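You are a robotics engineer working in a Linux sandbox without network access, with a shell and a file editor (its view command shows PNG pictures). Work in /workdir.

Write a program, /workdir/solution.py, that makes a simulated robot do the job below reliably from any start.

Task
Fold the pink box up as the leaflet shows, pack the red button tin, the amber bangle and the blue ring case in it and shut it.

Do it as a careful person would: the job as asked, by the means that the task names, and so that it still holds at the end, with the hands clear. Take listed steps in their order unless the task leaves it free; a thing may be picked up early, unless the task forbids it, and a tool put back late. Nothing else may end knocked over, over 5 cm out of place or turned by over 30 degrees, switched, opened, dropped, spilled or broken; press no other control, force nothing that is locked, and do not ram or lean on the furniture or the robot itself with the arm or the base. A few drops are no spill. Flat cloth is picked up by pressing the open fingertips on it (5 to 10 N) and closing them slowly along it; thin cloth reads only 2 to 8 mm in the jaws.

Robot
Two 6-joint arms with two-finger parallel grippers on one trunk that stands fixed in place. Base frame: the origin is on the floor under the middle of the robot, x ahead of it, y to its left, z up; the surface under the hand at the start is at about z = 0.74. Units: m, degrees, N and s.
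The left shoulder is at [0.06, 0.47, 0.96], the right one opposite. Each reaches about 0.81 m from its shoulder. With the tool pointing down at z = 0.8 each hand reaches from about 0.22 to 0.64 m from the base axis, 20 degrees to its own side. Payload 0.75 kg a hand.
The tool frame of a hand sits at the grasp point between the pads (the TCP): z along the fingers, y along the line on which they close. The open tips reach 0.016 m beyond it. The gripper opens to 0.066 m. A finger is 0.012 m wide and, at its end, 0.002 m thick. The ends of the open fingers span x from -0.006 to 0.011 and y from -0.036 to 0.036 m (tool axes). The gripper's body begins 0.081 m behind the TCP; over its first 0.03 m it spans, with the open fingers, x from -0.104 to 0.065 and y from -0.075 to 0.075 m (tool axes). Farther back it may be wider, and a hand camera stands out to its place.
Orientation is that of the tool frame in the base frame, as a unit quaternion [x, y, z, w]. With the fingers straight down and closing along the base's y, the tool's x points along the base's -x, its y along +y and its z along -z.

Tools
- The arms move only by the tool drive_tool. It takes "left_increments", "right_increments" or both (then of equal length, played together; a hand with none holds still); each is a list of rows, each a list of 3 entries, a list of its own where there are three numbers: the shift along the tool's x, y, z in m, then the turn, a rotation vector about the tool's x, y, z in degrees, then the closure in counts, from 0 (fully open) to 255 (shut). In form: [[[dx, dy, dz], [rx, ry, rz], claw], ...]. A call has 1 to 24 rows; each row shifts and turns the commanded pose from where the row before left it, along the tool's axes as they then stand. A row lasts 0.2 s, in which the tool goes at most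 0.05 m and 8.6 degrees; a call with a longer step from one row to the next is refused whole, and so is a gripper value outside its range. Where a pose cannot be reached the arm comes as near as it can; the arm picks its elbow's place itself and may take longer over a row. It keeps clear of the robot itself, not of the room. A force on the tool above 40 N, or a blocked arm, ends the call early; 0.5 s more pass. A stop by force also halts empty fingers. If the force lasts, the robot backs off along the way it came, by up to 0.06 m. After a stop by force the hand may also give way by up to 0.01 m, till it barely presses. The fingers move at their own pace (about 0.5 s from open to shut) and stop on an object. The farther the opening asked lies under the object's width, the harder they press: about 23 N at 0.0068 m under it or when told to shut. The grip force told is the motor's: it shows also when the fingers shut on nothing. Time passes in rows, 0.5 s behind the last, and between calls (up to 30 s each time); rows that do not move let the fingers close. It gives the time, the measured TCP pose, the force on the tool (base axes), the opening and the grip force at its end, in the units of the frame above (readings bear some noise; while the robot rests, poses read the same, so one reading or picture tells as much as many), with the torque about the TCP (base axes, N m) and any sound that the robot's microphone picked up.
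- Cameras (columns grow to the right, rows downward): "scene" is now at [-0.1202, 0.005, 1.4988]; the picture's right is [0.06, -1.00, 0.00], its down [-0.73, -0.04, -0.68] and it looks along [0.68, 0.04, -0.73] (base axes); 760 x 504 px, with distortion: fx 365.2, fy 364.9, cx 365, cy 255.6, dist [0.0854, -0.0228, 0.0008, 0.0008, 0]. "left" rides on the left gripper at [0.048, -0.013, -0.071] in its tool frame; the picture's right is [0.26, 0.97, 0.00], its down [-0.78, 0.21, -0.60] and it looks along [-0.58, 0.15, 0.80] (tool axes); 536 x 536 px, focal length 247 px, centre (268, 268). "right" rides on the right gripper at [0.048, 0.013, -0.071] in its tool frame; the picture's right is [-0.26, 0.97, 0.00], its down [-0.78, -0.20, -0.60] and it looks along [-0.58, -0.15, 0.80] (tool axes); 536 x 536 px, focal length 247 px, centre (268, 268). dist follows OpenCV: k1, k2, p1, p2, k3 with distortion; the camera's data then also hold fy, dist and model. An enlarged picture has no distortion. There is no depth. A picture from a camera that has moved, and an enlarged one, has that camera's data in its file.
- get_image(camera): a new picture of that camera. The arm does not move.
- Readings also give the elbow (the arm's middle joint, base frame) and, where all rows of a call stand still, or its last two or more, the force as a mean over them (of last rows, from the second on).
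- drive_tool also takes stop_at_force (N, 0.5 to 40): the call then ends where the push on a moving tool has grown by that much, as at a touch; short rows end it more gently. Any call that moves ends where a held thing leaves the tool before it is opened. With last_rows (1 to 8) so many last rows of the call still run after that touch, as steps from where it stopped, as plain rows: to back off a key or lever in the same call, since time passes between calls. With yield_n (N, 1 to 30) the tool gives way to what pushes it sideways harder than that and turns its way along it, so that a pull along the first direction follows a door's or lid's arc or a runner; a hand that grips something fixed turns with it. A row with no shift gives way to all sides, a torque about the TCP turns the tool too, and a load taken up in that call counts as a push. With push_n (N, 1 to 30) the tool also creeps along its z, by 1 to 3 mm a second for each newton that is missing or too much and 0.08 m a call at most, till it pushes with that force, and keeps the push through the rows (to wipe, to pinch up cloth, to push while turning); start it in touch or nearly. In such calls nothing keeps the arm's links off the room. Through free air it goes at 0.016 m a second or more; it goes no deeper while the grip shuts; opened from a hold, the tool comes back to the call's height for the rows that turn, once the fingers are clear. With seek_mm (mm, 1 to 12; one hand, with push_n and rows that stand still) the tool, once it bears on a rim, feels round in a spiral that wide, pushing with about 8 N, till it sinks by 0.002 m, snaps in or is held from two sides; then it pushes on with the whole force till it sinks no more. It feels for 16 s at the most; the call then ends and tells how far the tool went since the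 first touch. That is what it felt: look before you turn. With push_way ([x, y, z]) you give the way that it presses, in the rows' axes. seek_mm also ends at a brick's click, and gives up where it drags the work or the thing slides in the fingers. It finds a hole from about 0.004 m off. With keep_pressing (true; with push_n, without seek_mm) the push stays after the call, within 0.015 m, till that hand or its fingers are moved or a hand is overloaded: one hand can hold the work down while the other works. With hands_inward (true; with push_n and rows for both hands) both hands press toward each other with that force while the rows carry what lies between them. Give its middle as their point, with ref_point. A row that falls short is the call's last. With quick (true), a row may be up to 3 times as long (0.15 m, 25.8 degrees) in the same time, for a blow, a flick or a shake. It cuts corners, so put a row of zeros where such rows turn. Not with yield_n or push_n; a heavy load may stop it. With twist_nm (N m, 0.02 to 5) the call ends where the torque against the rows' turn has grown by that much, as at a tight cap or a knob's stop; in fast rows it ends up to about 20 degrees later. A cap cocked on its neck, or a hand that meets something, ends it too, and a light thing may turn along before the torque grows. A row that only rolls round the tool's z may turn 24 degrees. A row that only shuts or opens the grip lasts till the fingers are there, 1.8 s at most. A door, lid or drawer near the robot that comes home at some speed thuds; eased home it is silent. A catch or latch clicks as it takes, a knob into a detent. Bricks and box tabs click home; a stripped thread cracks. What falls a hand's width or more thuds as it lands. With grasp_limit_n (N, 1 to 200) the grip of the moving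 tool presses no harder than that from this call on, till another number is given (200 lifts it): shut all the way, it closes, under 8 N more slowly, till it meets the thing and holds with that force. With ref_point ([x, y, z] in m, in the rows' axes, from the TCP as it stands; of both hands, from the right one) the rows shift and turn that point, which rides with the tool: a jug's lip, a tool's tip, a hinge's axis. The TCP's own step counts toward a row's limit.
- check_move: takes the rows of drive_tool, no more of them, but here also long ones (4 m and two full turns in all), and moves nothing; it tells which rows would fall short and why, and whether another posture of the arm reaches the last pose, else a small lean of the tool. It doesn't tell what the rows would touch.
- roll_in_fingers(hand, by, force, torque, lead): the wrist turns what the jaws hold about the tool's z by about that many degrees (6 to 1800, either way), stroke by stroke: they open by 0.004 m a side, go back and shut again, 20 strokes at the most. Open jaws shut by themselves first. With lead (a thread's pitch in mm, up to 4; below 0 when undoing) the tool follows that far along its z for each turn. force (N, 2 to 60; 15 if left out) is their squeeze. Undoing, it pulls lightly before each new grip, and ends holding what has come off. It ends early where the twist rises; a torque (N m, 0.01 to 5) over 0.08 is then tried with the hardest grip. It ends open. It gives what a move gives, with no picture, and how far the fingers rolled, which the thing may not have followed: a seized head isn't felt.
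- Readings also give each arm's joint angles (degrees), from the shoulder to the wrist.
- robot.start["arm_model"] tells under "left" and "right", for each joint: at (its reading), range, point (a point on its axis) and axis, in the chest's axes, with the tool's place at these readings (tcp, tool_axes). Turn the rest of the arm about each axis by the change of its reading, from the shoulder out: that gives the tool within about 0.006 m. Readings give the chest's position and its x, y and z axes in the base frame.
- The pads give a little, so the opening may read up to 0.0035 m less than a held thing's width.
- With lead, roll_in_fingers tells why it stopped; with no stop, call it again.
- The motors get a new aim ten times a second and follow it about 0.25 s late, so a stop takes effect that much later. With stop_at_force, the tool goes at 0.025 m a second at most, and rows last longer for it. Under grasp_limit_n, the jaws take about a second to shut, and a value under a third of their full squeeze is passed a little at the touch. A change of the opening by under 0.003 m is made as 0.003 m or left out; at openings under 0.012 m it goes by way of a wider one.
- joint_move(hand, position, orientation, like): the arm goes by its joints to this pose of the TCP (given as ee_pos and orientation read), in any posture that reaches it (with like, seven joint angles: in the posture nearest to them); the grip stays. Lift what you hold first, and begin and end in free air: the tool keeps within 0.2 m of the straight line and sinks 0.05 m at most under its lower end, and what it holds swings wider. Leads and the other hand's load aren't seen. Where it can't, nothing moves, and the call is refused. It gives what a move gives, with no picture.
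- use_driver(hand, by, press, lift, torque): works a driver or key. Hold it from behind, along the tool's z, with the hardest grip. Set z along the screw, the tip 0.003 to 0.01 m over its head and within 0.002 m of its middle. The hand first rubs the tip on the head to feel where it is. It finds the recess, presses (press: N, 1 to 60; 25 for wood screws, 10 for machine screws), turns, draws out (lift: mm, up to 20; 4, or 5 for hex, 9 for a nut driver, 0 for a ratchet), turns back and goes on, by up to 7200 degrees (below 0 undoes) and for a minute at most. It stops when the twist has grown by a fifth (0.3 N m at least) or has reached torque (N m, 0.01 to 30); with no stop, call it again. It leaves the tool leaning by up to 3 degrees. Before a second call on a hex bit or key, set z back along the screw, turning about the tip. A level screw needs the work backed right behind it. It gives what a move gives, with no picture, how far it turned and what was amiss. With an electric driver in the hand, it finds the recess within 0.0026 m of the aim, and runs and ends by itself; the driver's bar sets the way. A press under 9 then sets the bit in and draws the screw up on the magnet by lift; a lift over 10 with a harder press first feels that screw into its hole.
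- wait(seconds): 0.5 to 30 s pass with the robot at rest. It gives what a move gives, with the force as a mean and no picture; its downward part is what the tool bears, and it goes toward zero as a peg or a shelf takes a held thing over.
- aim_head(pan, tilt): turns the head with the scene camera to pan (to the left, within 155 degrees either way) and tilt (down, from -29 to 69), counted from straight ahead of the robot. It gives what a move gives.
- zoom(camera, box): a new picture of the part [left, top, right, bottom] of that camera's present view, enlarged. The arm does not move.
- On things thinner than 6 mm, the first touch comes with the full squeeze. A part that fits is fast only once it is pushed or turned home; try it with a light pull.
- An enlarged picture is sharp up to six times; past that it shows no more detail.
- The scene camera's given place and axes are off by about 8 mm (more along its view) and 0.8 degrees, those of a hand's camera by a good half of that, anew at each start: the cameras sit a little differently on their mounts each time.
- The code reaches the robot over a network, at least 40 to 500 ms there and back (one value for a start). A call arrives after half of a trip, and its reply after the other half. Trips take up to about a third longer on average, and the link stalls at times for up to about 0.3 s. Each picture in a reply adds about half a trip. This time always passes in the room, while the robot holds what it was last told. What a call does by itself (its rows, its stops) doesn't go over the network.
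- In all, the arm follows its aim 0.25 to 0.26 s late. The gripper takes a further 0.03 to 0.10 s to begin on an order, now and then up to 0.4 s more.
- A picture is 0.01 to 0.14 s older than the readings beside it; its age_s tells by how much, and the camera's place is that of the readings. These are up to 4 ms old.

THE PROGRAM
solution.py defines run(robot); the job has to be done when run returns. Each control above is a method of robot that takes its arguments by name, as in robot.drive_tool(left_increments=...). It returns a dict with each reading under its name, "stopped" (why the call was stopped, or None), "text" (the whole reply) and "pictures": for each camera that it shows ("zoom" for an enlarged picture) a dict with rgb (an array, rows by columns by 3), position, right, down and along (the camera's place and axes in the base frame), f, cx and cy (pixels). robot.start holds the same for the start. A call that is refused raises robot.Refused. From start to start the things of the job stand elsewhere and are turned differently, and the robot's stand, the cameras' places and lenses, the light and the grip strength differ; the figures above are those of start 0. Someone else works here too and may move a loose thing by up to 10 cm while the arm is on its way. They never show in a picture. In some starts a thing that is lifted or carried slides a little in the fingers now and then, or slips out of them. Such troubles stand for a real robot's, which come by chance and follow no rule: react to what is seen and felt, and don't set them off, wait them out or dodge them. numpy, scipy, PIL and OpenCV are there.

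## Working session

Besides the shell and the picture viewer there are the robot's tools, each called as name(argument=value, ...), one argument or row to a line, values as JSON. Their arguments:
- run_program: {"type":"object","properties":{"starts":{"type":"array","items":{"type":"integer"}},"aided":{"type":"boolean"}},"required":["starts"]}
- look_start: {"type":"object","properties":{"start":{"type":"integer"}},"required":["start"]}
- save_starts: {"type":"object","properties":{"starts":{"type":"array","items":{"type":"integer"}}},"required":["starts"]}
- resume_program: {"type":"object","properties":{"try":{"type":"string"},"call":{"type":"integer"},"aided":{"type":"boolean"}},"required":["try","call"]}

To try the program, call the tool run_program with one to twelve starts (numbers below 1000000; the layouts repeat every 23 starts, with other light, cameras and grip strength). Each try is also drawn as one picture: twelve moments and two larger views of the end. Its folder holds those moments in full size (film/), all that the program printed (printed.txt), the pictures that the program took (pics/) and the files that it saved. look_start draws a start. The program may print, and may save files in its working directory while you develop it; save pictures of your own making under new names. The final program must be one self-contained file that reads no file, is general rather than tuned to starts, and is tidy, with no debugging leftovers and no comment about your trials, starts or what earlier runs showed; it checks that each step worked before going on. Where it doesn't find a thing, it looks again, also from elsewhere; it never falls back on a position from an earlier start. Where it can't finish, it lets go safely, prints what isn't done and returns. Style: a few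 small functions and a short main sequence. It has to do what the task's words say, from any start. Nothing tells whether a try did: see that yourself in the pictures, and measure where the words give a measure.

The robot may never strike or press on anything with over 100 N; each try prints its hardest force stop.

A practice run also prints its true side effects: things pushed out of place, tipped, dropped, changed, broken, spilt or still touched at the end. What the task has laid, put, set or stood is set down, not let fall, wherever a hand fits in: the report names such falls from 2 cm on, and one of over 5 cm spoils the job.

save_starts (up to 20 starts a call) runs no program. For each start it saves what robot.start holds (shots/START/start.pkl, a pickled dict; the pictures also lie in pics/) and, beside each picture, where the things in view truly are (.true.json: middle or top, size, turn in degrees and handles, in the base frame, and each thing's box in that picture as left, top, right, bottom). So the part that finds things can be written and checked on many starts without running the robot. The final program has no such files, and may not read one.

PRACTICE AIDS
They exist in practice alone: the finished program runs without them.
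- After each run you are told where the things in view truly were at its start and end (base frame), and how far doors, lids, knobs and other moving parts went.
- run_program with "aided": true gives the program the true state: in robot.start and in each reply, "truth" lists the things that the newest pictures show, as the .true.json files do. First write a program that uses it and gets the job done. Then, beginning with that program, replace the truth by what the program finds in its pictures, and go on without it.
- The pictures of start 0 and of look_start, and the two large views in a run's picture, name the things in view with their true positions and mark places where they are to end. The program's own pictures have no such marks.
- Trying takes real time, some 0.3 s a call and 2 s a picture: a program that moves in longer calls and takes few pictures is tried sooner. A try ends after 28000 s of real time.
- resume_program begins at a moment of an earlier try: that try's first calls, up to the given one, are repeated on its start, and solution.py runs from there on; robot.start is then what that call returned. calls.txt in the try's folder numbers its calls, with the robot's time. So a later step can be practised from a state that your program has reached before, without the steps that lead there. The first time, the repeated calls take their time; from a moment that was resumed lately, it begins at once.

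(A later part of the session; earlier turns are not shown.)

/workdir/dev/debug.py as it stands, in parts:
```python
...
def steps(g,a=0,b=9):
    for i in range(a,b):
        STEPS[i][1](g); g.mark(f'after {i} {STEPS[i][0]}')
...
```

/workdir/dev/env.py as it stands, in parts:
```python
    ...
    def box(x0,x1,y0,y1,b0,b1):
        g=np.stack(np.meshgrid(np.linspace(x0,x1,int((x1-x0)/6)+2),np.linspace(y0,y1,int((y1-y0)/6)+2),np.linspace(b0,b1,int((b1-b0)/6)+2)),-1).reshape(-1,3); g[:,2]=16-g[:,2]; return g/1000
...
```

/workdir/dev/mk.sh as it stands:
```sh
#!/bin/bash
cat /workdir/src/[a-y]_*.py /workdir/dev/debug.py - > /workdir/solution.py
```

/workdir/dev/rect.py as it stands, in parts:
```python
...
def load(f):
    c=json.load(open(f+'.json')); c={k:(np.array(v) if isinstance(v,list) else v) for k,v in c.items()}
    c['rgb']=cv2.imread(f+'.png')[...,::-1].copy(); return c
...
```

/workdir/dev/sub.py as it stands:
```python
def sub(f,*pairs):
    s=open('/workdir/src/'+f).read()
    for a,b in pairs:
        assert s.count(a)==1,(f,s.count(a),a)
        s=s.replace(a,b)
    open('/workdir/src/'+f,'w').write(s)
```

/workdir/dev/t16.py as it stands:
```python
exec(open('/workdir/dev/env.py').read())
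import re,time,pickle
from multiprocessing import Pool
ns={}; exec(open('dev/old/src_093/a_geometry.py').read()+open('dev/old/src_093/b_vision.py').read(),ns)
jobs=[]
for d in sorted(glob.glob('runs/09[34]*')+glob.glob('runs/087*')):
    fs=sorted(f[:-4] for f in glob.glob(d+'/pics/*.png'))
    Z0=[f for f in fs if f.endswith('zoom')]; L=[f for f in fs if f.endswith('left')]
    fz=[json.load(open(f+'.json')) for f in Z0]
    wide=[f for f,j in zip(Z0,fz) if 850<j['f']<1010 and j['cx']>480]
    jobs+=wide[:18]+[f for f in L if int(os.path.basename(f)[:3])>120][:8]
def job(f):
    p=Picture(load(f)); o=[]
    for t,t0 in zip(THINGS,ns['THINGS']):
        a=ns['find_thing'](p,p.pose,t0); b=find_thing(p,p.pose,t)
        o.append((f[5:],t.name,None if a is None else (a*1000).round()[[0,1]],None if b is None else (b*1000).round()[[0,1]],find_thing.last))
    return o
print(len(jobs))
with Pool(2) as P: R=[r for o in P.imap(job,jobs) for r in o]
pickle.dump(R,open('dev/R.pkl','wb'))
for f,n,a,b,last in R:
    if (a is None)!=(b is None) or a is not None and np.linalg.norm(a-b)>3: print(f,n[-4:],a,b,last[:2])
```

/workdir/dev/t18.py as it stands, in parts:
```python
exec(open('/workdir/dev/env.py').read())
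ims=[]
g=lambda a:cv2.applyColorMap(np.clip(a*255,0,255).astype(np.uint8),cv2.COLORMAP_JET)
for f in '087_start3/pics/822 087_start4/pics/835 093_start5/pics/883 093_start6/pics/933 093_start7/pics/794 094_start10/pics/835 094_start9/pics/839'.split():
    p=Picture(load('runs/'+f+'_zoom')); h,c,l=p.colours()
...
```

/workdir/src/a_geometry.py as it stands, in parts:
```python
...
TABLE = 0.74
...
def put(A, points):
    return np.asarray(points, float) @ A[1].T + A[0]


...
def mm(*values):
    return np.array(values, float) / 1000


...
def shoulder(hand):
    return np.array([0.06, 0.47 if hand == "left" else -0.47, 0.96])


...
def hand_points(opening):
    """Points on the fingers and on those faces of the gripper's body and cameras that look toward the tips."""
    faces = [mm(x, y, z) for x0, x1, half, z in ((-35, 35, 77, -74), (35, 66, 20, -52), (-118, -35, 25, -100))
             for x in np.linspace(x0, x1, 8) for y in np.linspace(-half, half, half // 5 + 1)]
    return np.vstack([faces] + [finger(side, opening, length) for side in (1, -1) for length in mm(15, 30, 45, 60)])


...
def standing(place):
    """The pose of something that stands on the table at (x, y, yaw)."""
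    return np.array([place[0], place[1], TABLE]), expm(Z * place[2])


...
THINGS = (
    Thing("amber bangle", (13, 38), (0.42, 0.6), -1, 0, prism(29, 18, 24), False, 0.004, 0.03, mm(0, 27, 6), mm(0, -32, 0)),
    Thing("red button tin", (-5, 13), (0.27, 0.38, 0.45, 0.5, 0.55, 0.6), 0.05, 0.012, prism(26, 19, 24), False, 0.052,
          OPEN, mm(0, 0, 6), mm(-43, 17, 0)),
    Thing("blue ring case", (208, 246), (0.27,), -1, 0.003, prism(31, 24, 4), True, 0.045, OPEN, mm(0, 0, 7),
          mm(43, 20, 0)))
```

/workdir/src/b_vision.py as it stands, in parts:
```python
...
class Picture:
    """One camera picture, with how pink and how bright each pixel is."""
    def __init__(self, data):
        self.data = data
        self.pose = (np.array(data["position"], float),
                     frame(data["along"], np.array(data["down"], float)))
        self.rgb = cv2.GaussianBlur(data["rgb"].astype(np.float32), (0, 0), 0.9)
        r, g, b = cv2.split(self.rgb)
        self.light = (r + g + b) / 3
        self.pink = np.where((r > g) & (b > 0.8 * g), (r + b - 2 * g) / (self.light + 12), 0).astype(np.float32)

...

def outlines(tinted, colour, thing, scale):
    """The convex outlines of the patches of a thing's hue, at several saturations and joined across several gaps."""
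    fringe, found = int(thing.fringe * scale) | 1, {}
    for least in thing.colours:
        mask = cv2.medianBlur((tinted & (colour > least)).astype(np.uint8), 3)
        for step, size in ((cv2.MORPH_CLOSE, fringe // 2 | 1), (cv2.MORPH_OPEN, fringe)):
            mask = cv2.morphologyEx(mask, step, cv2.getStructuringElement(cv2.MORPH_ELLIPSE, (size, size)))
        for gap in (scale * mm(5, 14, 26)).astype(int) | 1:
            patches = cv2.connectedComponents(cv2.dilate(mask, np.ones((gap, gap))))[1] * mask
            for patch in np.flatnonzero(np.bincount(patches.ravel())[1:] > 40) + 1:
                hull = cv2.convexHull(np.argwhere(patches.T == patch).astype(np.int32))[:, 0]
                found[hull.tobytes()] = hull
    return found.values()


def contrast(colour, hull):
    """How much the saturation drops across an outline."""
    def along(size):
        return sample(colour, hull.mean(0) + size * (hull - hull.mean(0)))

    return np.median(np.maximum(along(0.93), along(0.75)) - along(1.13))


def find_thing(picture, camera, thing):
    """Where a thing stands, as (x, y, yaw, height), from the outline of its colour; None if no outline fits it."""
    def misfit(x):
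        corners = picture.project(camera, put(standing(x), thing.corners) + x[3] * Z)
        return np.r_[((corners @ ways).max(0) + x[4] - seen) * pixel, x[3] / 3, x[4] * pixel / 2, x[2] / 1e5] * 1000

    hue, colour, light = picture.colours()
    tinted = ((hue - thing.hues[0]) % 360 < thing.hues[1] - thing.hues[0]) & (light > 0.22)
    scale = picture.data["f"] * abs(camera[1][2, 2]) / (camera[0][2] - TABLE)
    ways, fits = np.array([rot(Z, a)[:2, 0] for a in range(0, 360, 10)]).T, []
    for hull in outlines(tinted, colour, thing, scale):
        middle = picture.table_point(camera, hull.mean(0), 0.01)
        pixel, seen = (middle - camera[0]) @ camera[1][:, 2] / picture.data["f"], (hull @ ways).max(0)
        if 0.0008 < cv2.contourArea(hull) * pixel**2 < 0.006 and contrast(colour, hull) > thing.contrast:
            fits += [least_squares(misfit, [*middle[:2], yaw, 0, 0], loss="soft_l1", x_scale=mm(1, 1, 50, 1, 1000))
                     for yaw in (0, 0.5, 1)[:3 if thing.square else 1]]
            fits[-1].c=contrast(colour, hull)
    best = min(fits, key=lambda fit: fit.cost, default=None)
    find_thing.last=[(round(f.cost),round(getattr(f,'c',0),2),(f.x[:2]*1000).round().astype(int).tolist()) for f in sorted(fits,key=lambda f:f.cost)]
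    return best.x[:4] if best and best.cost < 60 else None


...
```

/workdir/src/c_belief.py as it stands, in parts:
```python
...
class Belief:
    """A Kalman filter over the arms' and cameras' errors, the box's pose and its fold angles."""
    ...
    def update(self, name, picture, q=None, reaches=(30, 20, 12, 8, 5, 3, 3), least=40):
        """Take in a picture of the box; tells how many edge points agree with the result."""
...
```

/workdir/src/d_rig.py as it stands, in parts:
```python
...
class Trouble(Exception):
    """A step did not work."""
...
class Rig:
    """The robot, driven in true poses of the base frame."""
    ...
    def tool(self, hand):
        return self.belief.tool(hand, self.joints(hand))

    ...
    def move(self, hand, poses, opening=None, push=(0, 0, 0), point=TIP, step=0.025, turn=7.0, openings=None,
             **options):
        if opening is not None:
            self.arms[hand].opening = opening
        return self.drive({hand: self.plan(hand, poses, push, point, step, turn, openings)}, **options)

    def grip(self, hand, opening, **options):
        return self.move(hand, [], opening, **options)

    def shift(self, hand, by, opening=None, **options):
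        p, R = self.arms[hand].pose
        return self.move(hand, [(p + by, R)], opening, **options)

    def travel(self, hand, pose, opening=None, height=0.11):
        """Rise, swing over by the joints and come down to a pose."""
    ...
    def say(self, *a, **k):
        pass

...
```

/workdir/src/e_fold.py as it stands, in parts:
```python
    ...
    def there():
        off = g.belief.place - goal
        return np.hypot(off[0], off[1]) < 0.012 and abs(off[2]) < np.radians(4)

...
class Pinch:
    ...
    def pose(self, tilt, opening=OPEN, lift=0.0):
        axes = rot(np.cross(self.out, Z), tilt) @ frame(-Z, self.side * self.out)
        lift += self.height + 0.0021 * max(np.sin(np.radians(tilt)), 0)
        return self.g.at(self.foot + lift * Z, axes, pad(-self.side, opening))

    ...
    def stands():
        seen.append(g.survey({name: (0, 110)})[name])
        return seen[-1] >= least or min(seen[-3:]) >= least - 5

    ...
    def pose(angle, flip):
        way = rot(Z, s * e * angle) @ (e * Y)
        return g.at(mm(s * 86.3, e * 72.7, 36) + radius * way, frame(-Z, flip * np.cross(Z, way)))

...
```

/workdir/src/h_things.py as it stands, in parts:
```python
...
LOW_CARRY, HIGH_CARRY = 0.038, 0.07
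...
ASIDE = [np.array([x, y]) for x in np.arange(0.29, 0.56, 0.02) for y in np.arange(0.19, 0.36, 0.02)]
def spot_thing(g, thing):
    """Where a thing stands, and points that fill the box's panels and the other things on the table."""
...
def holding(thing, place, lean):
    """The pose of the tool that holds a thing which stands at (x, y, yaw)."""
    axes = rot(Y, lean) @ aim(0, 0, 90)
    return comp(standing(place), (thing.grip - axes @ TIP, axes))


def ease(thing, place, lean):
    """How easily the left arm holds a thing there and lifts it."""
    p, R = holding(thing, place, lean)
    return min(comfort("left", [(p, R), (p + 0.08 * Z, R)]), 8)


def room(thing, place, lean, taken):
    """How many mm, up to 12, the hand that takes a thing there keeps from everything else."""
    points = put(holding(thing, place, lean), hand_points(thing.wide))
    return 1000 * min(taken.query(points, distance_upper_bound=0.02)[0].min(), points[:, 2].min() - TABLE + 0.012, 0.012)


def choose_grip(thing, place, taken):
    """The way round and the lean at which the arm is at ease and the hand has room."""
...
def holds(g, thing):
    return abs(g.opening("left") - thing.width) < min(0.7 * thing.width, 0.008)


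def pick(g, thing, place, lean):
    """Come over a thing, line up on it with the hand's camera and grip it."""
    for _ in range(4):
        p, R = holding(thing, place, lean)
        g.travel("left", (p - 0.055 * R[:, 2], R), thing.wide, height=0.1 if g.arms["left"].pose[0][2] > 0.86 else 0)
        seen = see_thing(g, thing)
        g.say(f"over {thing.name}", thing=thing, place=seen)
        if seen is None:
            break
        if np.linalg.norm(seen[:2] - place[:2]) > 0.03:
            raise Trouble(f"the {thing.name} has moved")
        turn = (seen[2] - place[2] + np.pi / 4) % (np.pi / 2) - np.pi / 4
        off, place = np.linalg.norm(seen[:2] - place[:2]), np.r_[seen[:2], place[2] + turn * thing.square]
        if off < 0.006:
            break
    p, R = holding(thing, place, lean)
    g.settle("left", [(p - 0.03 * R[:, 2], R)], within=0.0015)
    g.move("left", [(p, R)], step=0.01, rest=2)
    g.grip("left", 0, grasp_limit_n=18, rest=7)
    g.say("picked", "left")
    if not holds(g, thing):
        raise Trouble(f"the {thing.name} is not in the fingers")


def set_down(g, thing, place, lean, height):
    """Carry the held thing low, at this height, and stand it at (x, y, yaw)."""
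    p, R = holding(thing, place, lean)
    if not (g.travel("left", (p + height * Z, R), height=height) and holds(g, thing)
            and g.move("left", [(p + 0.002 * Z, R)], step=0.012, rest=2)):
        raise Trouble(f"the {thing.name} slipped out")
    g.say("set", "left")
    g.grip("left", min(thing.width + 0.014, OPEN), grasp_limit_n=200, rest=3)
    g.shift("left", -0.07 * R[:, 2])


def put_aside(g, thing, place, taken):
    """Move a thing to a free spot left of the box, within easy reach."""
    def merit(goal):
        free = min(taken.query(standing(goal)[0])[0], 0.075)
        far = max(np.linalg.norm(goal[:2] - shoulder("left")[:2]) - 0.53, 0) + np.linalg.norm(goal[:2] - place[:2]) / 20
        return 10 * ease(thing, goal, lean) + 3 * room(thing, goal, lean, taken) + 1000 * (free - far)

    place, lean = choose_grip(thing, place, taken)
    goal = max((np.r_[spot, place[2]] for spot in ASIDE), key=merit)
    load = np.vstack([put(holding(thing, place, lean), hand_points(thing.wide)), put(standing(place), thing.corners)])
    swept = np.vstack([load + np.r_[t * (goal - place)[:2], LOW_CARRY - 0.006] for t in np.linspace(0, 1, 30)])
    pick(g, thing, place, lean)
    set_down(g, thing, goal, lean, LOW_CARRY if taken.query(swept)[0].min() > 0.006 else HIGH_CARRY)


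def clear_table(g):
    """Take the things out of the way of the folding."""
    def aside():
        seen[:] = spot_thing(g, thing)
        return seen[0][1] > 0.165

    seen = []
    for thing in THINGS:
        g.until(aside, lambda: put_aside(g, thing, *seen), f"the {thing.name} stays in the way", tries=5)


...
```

View /workdir/pics/m.png

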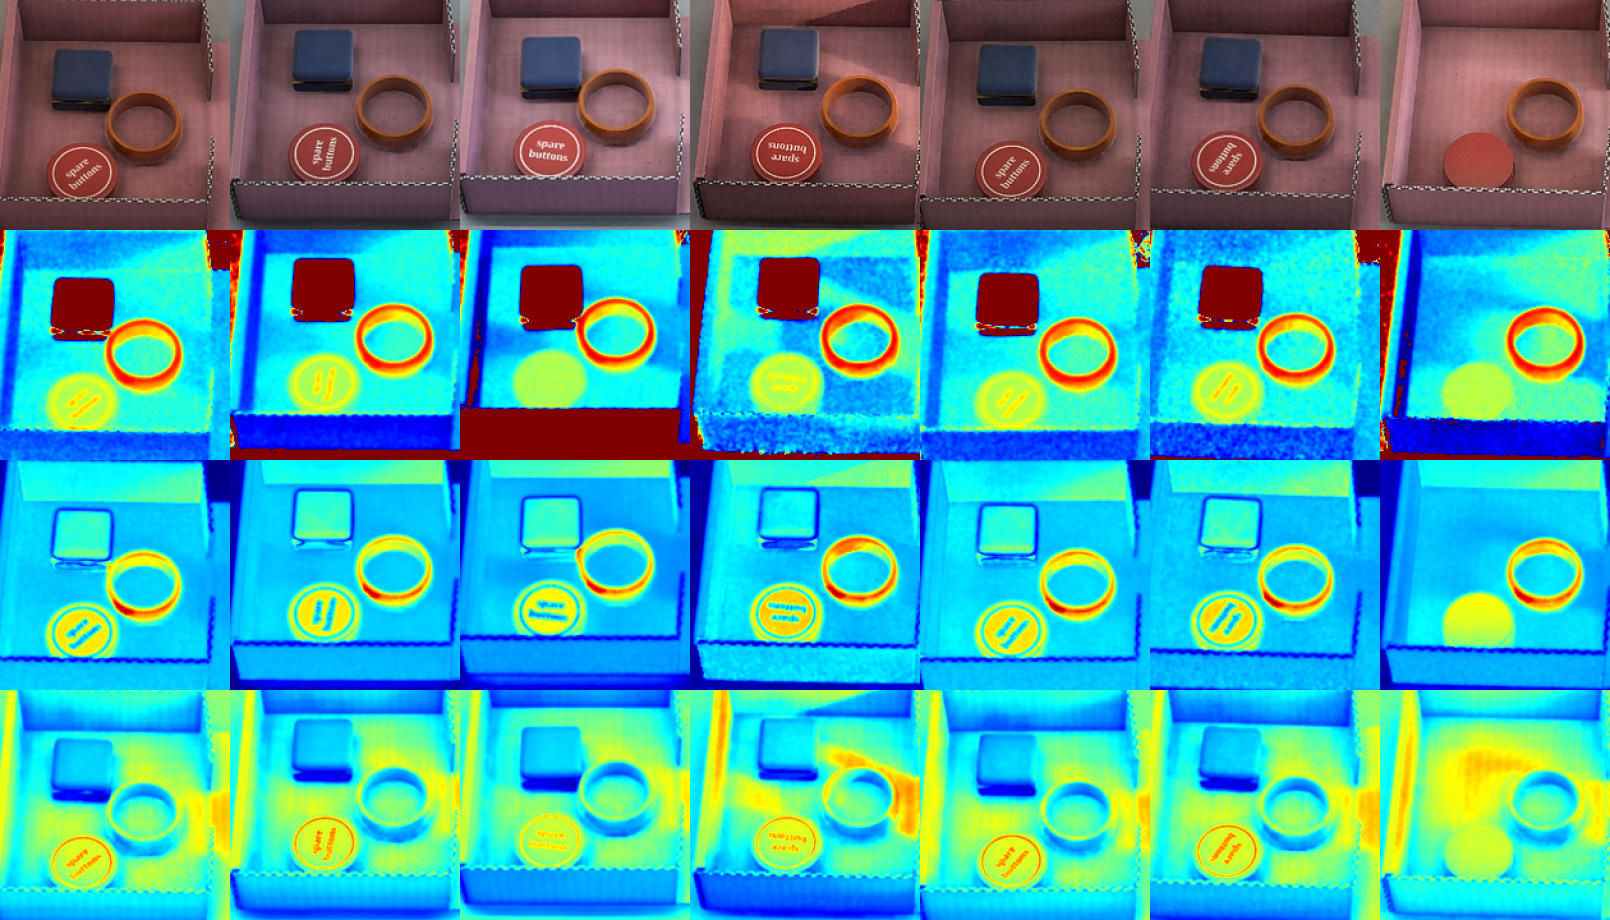

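```bash
cd /workdir && python3 - <<'E'
exec(open('dev/sub.py').read())
sub('b_vision.py',('''        for step, size in ((cv2.MORPH_CLOSE, fringe // 2 | 1), (cv2.MORPH_OPEN, fringe)):
            mask = cv2.morphologyEx(mask, step, cv2.getStructuringElement(cv2.MORPH_ELLIPSE, (size, size)))
''','''        mask = cv2.morphologyEx(mask, cv2.MORPH_CLOSE, disc(fringe // 2)) & (tinted | (colour < 0.45))
        mask = cv2.morphologyEx(mask, cv2.MORPH_OPEN, disc(fringe))
'''),
('''def outlines(tinted''','''def disc(size):
    return cv2.getStructuringElement(cv2.MORPH_ELLIPSE, (size | 1, size | 1))


def outlines(tinted'''),
('''        if 0.0008 < cv2.contourArea(hull) * pixel**2 < 0.006 and contrast(colour, hull) > thing.contrast:
''','''        if (0.0008 < cv2.contourArea(hull) * pixel**2 < 0.006 and np.linalg.norm(middle - shoulder("left")) < 0.8
                and contrast(colour, hull) > thing.contrast):
'''),("best.cost < 60","best.cost < 80"))
sub('a_geometry.py',("(0.27, 0.38, 0.45, 0.5, 0.55, 0.6), 0.05","(0.27, 0.36, 0.43, 0.5), 0.1"),("mm(0, -32, 0)","mm(8, -36, 0)"),("mm(-43, 17, 0)","mm(-34, 16, 0)"),("mm(43, 20, 0)","mm(45, 20, 0)"))
E
cat > dev/t19.py <<'E'
import pickle,numpy as np
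R=pickle.load(open('/workdir/dev/R.pkl','rb'))
for n in('amber bangle','red button tin','blue ring case'):
  for cam in('zoom','left'):
    r=[x for x in R if x[1]==n and x[0].endswith(cam)]; ok=[x for x in r if x[3] is not None]
    print(n,cam,len(r),len(ok),'cost',np.percentile([x[4][0][0] for x in ok],[50,90,100]),'contrast',np.percentile([x[4][0][1] for x in ok],[0,10,50]).round(2))
    riv=[(min([c[0] for c in x[4] if np.linalg.norm(np.array(c[2])-x[3])>12]+[999]),x[4][0][0],x[0]) for x in ok]; print('   rivals',sorted(riv)[:3])
    if cam=='zoom': print('   none',[(x[0][3:],x[4][:1] and x[4][0][0]) for x in r if x[3] is None][:8])
E
python3 dev/t16.py | cut -c1-150 | sed 's/np.float32//g' | grep -v "ngle None" | head -40; python3 dev/t19.py
```

```text
293
087_start1/pics/840_left case None [486. 224.] [(65, 0, [486, 224]), (67, (0.34), [486, 224])]
087_start1/pics/877_left  tin [313.  61.] [318.  60.] [(48, (0.21), [318, 60]), (107, (0.18), [317, 69])]
087_start3/pics/800_zoom  tin None [297.  51.] [(49, (0.24), [297, 51]), (57, (0.25), [299, 50])]
087_start3/pics/820_zoom  tin None [297.  53.] [(49, (0.25), [297, 53]), (58, (0.24), [299, 52])]
087_start3/pics/824_zoom  tin None [297.  53.] [(49, (0.24), [297, 53]), (60, (0.24), [299, 52])]
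087_start3/pics/773_left case None [379. 273.] [(73, 0, [379, 273]), (78, (0.26), [368, 267])]
093_start5/pics/879_zoom  tin [785.  -7.] [314.  49.] [(55, (0.24), [314, 49]), (56, (0.19), [315, 49])]
093_start5/pics/881_zoom  tin [786.  -9.] [314.  48.] [(55, (0.24), [314, 48]), (55, (0.19), [315, 48])]
093_start5/pics/883_zoom  tin [786.  -6.] [314.  49.] [(54, (0.24), [314, 49]), (59, (0.19), [315, 48])]
093_start5/pics/885_zoom  tin [784.  -7.] [314.  49.] [(55, (0.24), [314, 49]), (56, (0.19), [315, 48])]
093_start9/pics/905_zoom case None [460. 172.] [(64, 0, [460, 172]), (66, (0.12), [459, 172])]
093_start9/pics/919_zoom case None [460. 173.] [(73, 0, [460, 173]), (73, 0, [460, 173])]
093_start9/pics/931_zoom case None [459. 172.] [(70, (0.12), [459, 172]), (71, 0, [461, 173])]
093_start9/pics/892_left  tin [366. -26.] None [(175, (0.16), [476, -79]), (316, (0.35), [308, -32])]
094_start10/pics/831_zoom ngle [346.  10.] [343.   8.] [(12, (0.37), [343, 8]), (13, (0.35), [344, 8])]
094_start10/pics/833_zoom ngle [346.   9.] [343.   8.] [(14, (0.37), [343, 8]), (14, (0.36), [344, 8])]
094_start10/pics/835_zoom ngle [346.   9.] [343.   8.] [(13, (0.36), [343, 8]), (14, (0.35), [344, 8])]
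094_start10/pics/837_zoom ngle [346.  10.] [343.   8.] [(13, (0.36), [343, 8]), (13, (0.34), [344, 8])]
094_start9/pics/839_zoom  tin None [305.  41.] [(49, (0.26), [305, 41]), (51, (0.25), [305, 42])]
094_start9/pics/843_left  tin None [308.  56.] [(2, (0.16), [308, 56]), (11, (0.16), [307, 56])]
094_start9/pics/845_left  tin None [306.  57.] [(10, (0.25), [306, 57]), (11, (0.27), [306, 57])]
094_start9/pics/860_left  tin None [308.  55.] [(28, (0.1), [308, 55]), (172, (0.11), [301, 59])]
amber bangle zoom 216 216 cost [ 9. 16. 67.] contrast [0.26 0.33 0.4 ]
   rivals [(999, 2, '093_start6/pics/029_zoom'), (999, 2, '093_start6/pics/030_zoom'), (999, 2, '093_start6/pics/880_zoom')]
   none []
amber bangle left 77 32 cost [ 7.  10.9 25. ] contrast [0.21 0.32 0.64]
   rivals [(171, 9, '093_start6/pics/930_left'), (276, 10, '087_start4/pics/769_left'), (302, 7, '093_start5/pics/837_left')]
red button tin zoom 216 208 cost [ 5.  46.9 55. ] contrast [0.18 0.23 0.54]
   rivals [(58, 9, '093_start9/pics/905_zoom'), (70, 8, '093_start9/pics/919_zoom'), (74, 49, '087_start3/pics/824_zoom')]
   none [('_start9/pics/856_zoom', 142), ('_start9/pics/867_zoom', 142), ('_start9/pics/878_zoom', 141), ('_start9/pics/889_zoom', 142), ('_start9/pics/900_zoom', 142), ('_start9/pics/916_zoom', 145), ('_start9/pics/918_zoom', 145), ('_start9/pics/920_zoom', 144)]
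red button tin left 77 37 cost [ 5.  14.2 48. ] contrast [0.1  0.2  0.56]
   rivals [(51, 10, '094_start9/pics/845_left'), (94, 6, '093_start8/pics/803_left'), (153, 7, '093_start6/pics/930_left')]
blue ring case zoom 216 216 cost [15. 38. 73.] contrast [0. 0. 0.]
   rivals [(400, 36, '094_start10/pics/788_zoom'), (400, 39, '087_start2/pics/793_zoom'), (403, 8, '087_start2/pics/765_zoom')]
   none []
blue ring case left 77 39 cost [19.  49.6 73. ] contrast [0. 0. 0.]
   rivals [(78, 73, '087_start3/pics/773_left'), (113, 22, '094_start9/pics/841_left'), (128, 15, '087_start3/pics/809_left')]
```

```bash
cd /workdir && python3 - <<'E'
s=open('src/b_vision.py').read()
import re
s=re.sub(r'\n +fits\[-1\]\.c=.*','',s); s=re.sub(r'\n +find_thing\.last=.*','',s); s=s.replace("best.cost < 80","best.cost < 70")
open('src/b_vision.py','w').write(s)
s=open('src/h_things.py').read()
a=s.index('def set_down('); b=s.index('def clear_table(')
s=s[:a]+'''def set_down(g, thing, place, lean, height):
    """Carry the held thing at this height and lower it at (x, y, yaw); tells whether it came down to the table."""
    p, R = holding(thing, place, lean)
    if not (g.travel("left", (p + height * Z, R), height=height) and holds(g, thing)
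            and g.move("left", [(p + 0.002 * Z, R)], step=0.012, rest=2)):
        raise Trouble(f"the {thing.name} slipped out")
    g.say("set", "left")
    return g.tool("left")[0][2] < p[2] + 0.008


def move_thing(g, thing, place, goal, lean, height):
    """Take a thing to its goal, or back again where something is in the way there."""
    place = pick(g, thing, place, lean)
    if not set_down(g, thing, goal, lean, height):
        set_down(g, thing, place, lean, HIGH_CARRY)
    g.grip("left", thing.width + 0.012, grasp_limit_n=200, rest=3)
    g.shift("left", -0.07 * g.arms["left"].pose[1][:, 2])


def put_aside(g, thing, place, taken):
    """Move a thing to a free spot left of the box, within easy reach."""
    def merit(goal):
        free = min(taken.query(standing(goal)[0])[0], 0.075)
        far = max(np.linalg.norm(goal[:2] - shoulder("left")[:2]) - 0.53, 0) + np.abs(goal - place) @ [0.04, 0.04, 0.003]
        return 10 * ease(thing, goal, lean) + 10 * room(thing, goal, lean, taken) + 1000 * (free - far)

    place, lean = choose_grip(thing, place, taken)
    goal = max((np.r_[spot, place[2] + np.radians(turn)] for spot in ASIDE for turn in range(-90, 91, 30)), key=merit)
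    load = np.vstack([put(holding(thing, np.zeros(3), lean), hand_points(thing.wide)) - TABLE * Z, thing.corners])
    swept = np.vstack([put(standing(place + t * (goal - place)), load) for t in np.linspace(0, 1, 30)])
    clear = taken.query(swept + (LOW_CARRY - 0.006) * Z)[0].min() > 0.006
    g.say(f"aside {place} {goal} {lean} {clear} {merit(goal):.0f}")
    move_thing(g, thing, place, goal, lean, LOW_CARRY if clear else HIGH_CARRY)


'''+s[b:]
open('src/h_things.py','w').write(s)
exec(open('dev/sub.py').read())
sub('h_things.py',('''        raise Trouble(f"the {thing.name} is not in the fingers")
''','''        raise Trouble(f"the {thing.name} is not in the fingers")
    return place
'''),('line up on it with the hand\'s camera and grip it."""','line up on it with the hand\'s camera and grip it; tells where it stands."""'),
('''        pick(g, thing, place, lean)
        set_down(g, thing, np.r_[put(g.belief.box(), thing.slot)[:2], g.belief.place[2]], lean, HIGH_CARRY)''',
'''        move_thing(g, thing, place, np.r_[put(g.belief.box(), thing.slot)[:2], g.belief.place[2]], lean, HIGH_CARRY)'''))
E
cat > dev/t20.py <<'E'
exec(open('/workdir/dev/env.py').read())
import pickle,time
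def move_thing(*a): pass
for d,pic in [(d,sorted(glob.glob(d+'/pics/03?_zoom.png'))[0][:-4]) for d in sorted(glob.glob('runs/09[34]_start*')+glob.glob('runs/087*')) if '093_start7' not in d and '093_start8' not in d and '093_start9' not in d and '093_start10' not in d]:
    st=pickle.load(open(d+'/state_22.pkl','rb')); g=Rig.__new__(Rig); g.belief=Belief(); g.belief.__dict__.update(st['belief'])
    g.park=lambda h:None; P=Picture(load(pic)); g.close_up=lambda p:P; g.say=lambda t,*a,**k:print('  ',t) if 'aside' in t else None
    print(d)
    for th in THINGS:
        t=time.time(); pl,taken=spot_thing(g,th); c=choose_grip(th,pl,taken)
        print('  ',th.name[-4:],(pl[:2]*1000).round(),round(np.degrees(c[0][2])),c[1],'ease',round(ease(th,*c)),'room',round(room(th,*c,taken)))
        if pl[1]<0.165 or abs(c[1])>15: put_aside(g,th,pl,taken)
print(time.time()-t)
E
python3 dev/t20.py
```

```text
Traceback (most recent call last):
  File "/workdir/dev/t20.py", line 4, in <module>
    for d,pic in [(d,sorted(glob.glob(d+'/pics/03?_zoom.png'))[0][:-4]) for d in sorted(glob.glob('runs/09[34]_start*')+glob.glob('runs/087*')) if '093_start7' not in d and '093_start8' not in d and '093_start9' not in d and '093_start10' not in d]:
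                     ~~~~~~~~~~~~~~~~~~~~~~~~~~~~~~~~~~~~~~~~~^^^
IndexError: list index out of range
```

```bash
cd /workdir && sed -i "s#glob.glob(d+'/pics/03?_zoom.png'))\[0\]#glob.glob(d+'/pics/0[23]?_zoom.png'))[0]#; s#st=pickle.load(open(d+'/state_22.pkl','rb'))#st=pickle.load(open(glob.glob(d+'/state_2?.pkl')[0],'rb'))#" dev/t20.py && python3 dev/t20.py
```

```text
runs/087_start1
   ngle [471. 140.] 30 0 ease 8 room 12
   aside [0.4714 0.14   0.5236] [0.51   0.33   0.5236] 0 True 266
    tin [306. 262.] 0 0 ease 8 room 12
   case [475. 230.] -40 0 ease 8 room 12
runs/087_start2
   ngle [575. 203.] 0 0 ease 8 room 12
    tin [366. 228.] 0 0 ease 8 room 12
   case [443. 220.] 6 0 ease 8 room 12
runs/087_start3
   ngle [284. 200.] 0 0 ease 8 room 12
    tin [503. 168.] 0 0 ease 8 room 12
   case [367. 269.] -20 0 ease 8 room 12
runs/087_start4
   ngle [573.  63.] 0 -26 ease 8 room 12
   aside [0.5727 0.063  0.    ] [0.51 0.19 0.  ] -26 True 267
    tin [417. 144.] 0 0 ease 8 room 12
   aside [0.4167 0.1444 0.    ] [0.43 0.19 0.  ] 0 True 273
   case [322. 209.] -4 0 ease 8 room 12
runs/093_start0
   ngle [485. 150.] 0 0 ease 8 room 12
   aside [0.4853 0.1504 0.    ] [0.49 0.19 0.  ] 0 True 273
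    tin [333.  89.] 0 0 ease 8 room 12
   aside [0.3326 0.089  0.    ] [0.51 0.25 0.  ] 0 True 261
   case [351. 225.] 292 0 ease 8 room 12
runs/093_start11
   ngle [628. 322.] 30 0 ease 8 room 12
    tin [272. 166.] 0 0 ease 8 room 12
   case [351. 338.] -1 0 ease 8 room 12
runs/093_start5
   ngle [566. 276.] 0 0 ease 8 room 12
    tin [450. 257.] 0 0 ease 8 room 12
   case [594. 187.] 310 -13 ease 8 room 12
runs/093_start6
   ngle [293. 302.] 0 0 ease 8 room 12
    tin [510. 298.] 0 0 ease 8 room 12
   case [397. 321.] -40 0 ease 8 room 12
runs/094_start10
   ngle [543. 180.] 0 0 ease 8 room 12
    tin [311. 133.] 0 0 ease 8 room 12
   aside [0.3113 0.1328 0.    ] [0.31 0.19 0.  ] 0 True 273
   case [418. 180.] -23 0 ease 8 room 12
runs/094_start7
   ngle [606. 217.] 60 0 ease 8 room 12
    tin [486. 187.] 0 0 ease 8 room 12
   case [328. 163.] -2 0 ease 8 room 12
   aside [ 0.3282  0.1631 -0.0413] [ 0.33    0.19   -0.0413] 0 True 274
runs/094_start8
   ngle [488.  84.] 330 0 ease 8 room 12
   aside [0.4877 0.0839 5.7596] [0.55   0.33   5.7596] 0 True 254
    tin [470. 166.] 0 0 ease 8 room 12
   case [335.  43.] 32 0 ease 8 room 12
   aside [0.3354 0.0428 0.5541] [0.33   0.19   1.0777] 0 True 250
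runs/094_start9
   ngle [391. 111.] 0 0 ease 8 room 12
   aside [0.3913 0.1111 0.    ] [0.39 0.19 0.  ] 0 True 272
    tin [590.  19.] 150 39 ease 8 room 12
   aside [0.5901 0.0192 2.618 ] [0.47   0.19   3.1416] 39 True 262
   case [585. 182.] 11 -13 ease 8 room 12
0.1470479965209961
```

```bash
cd /workdir && dev/mk.sh <<'E'
def main(g): steps(g)
E
```

```text
(no output)
```

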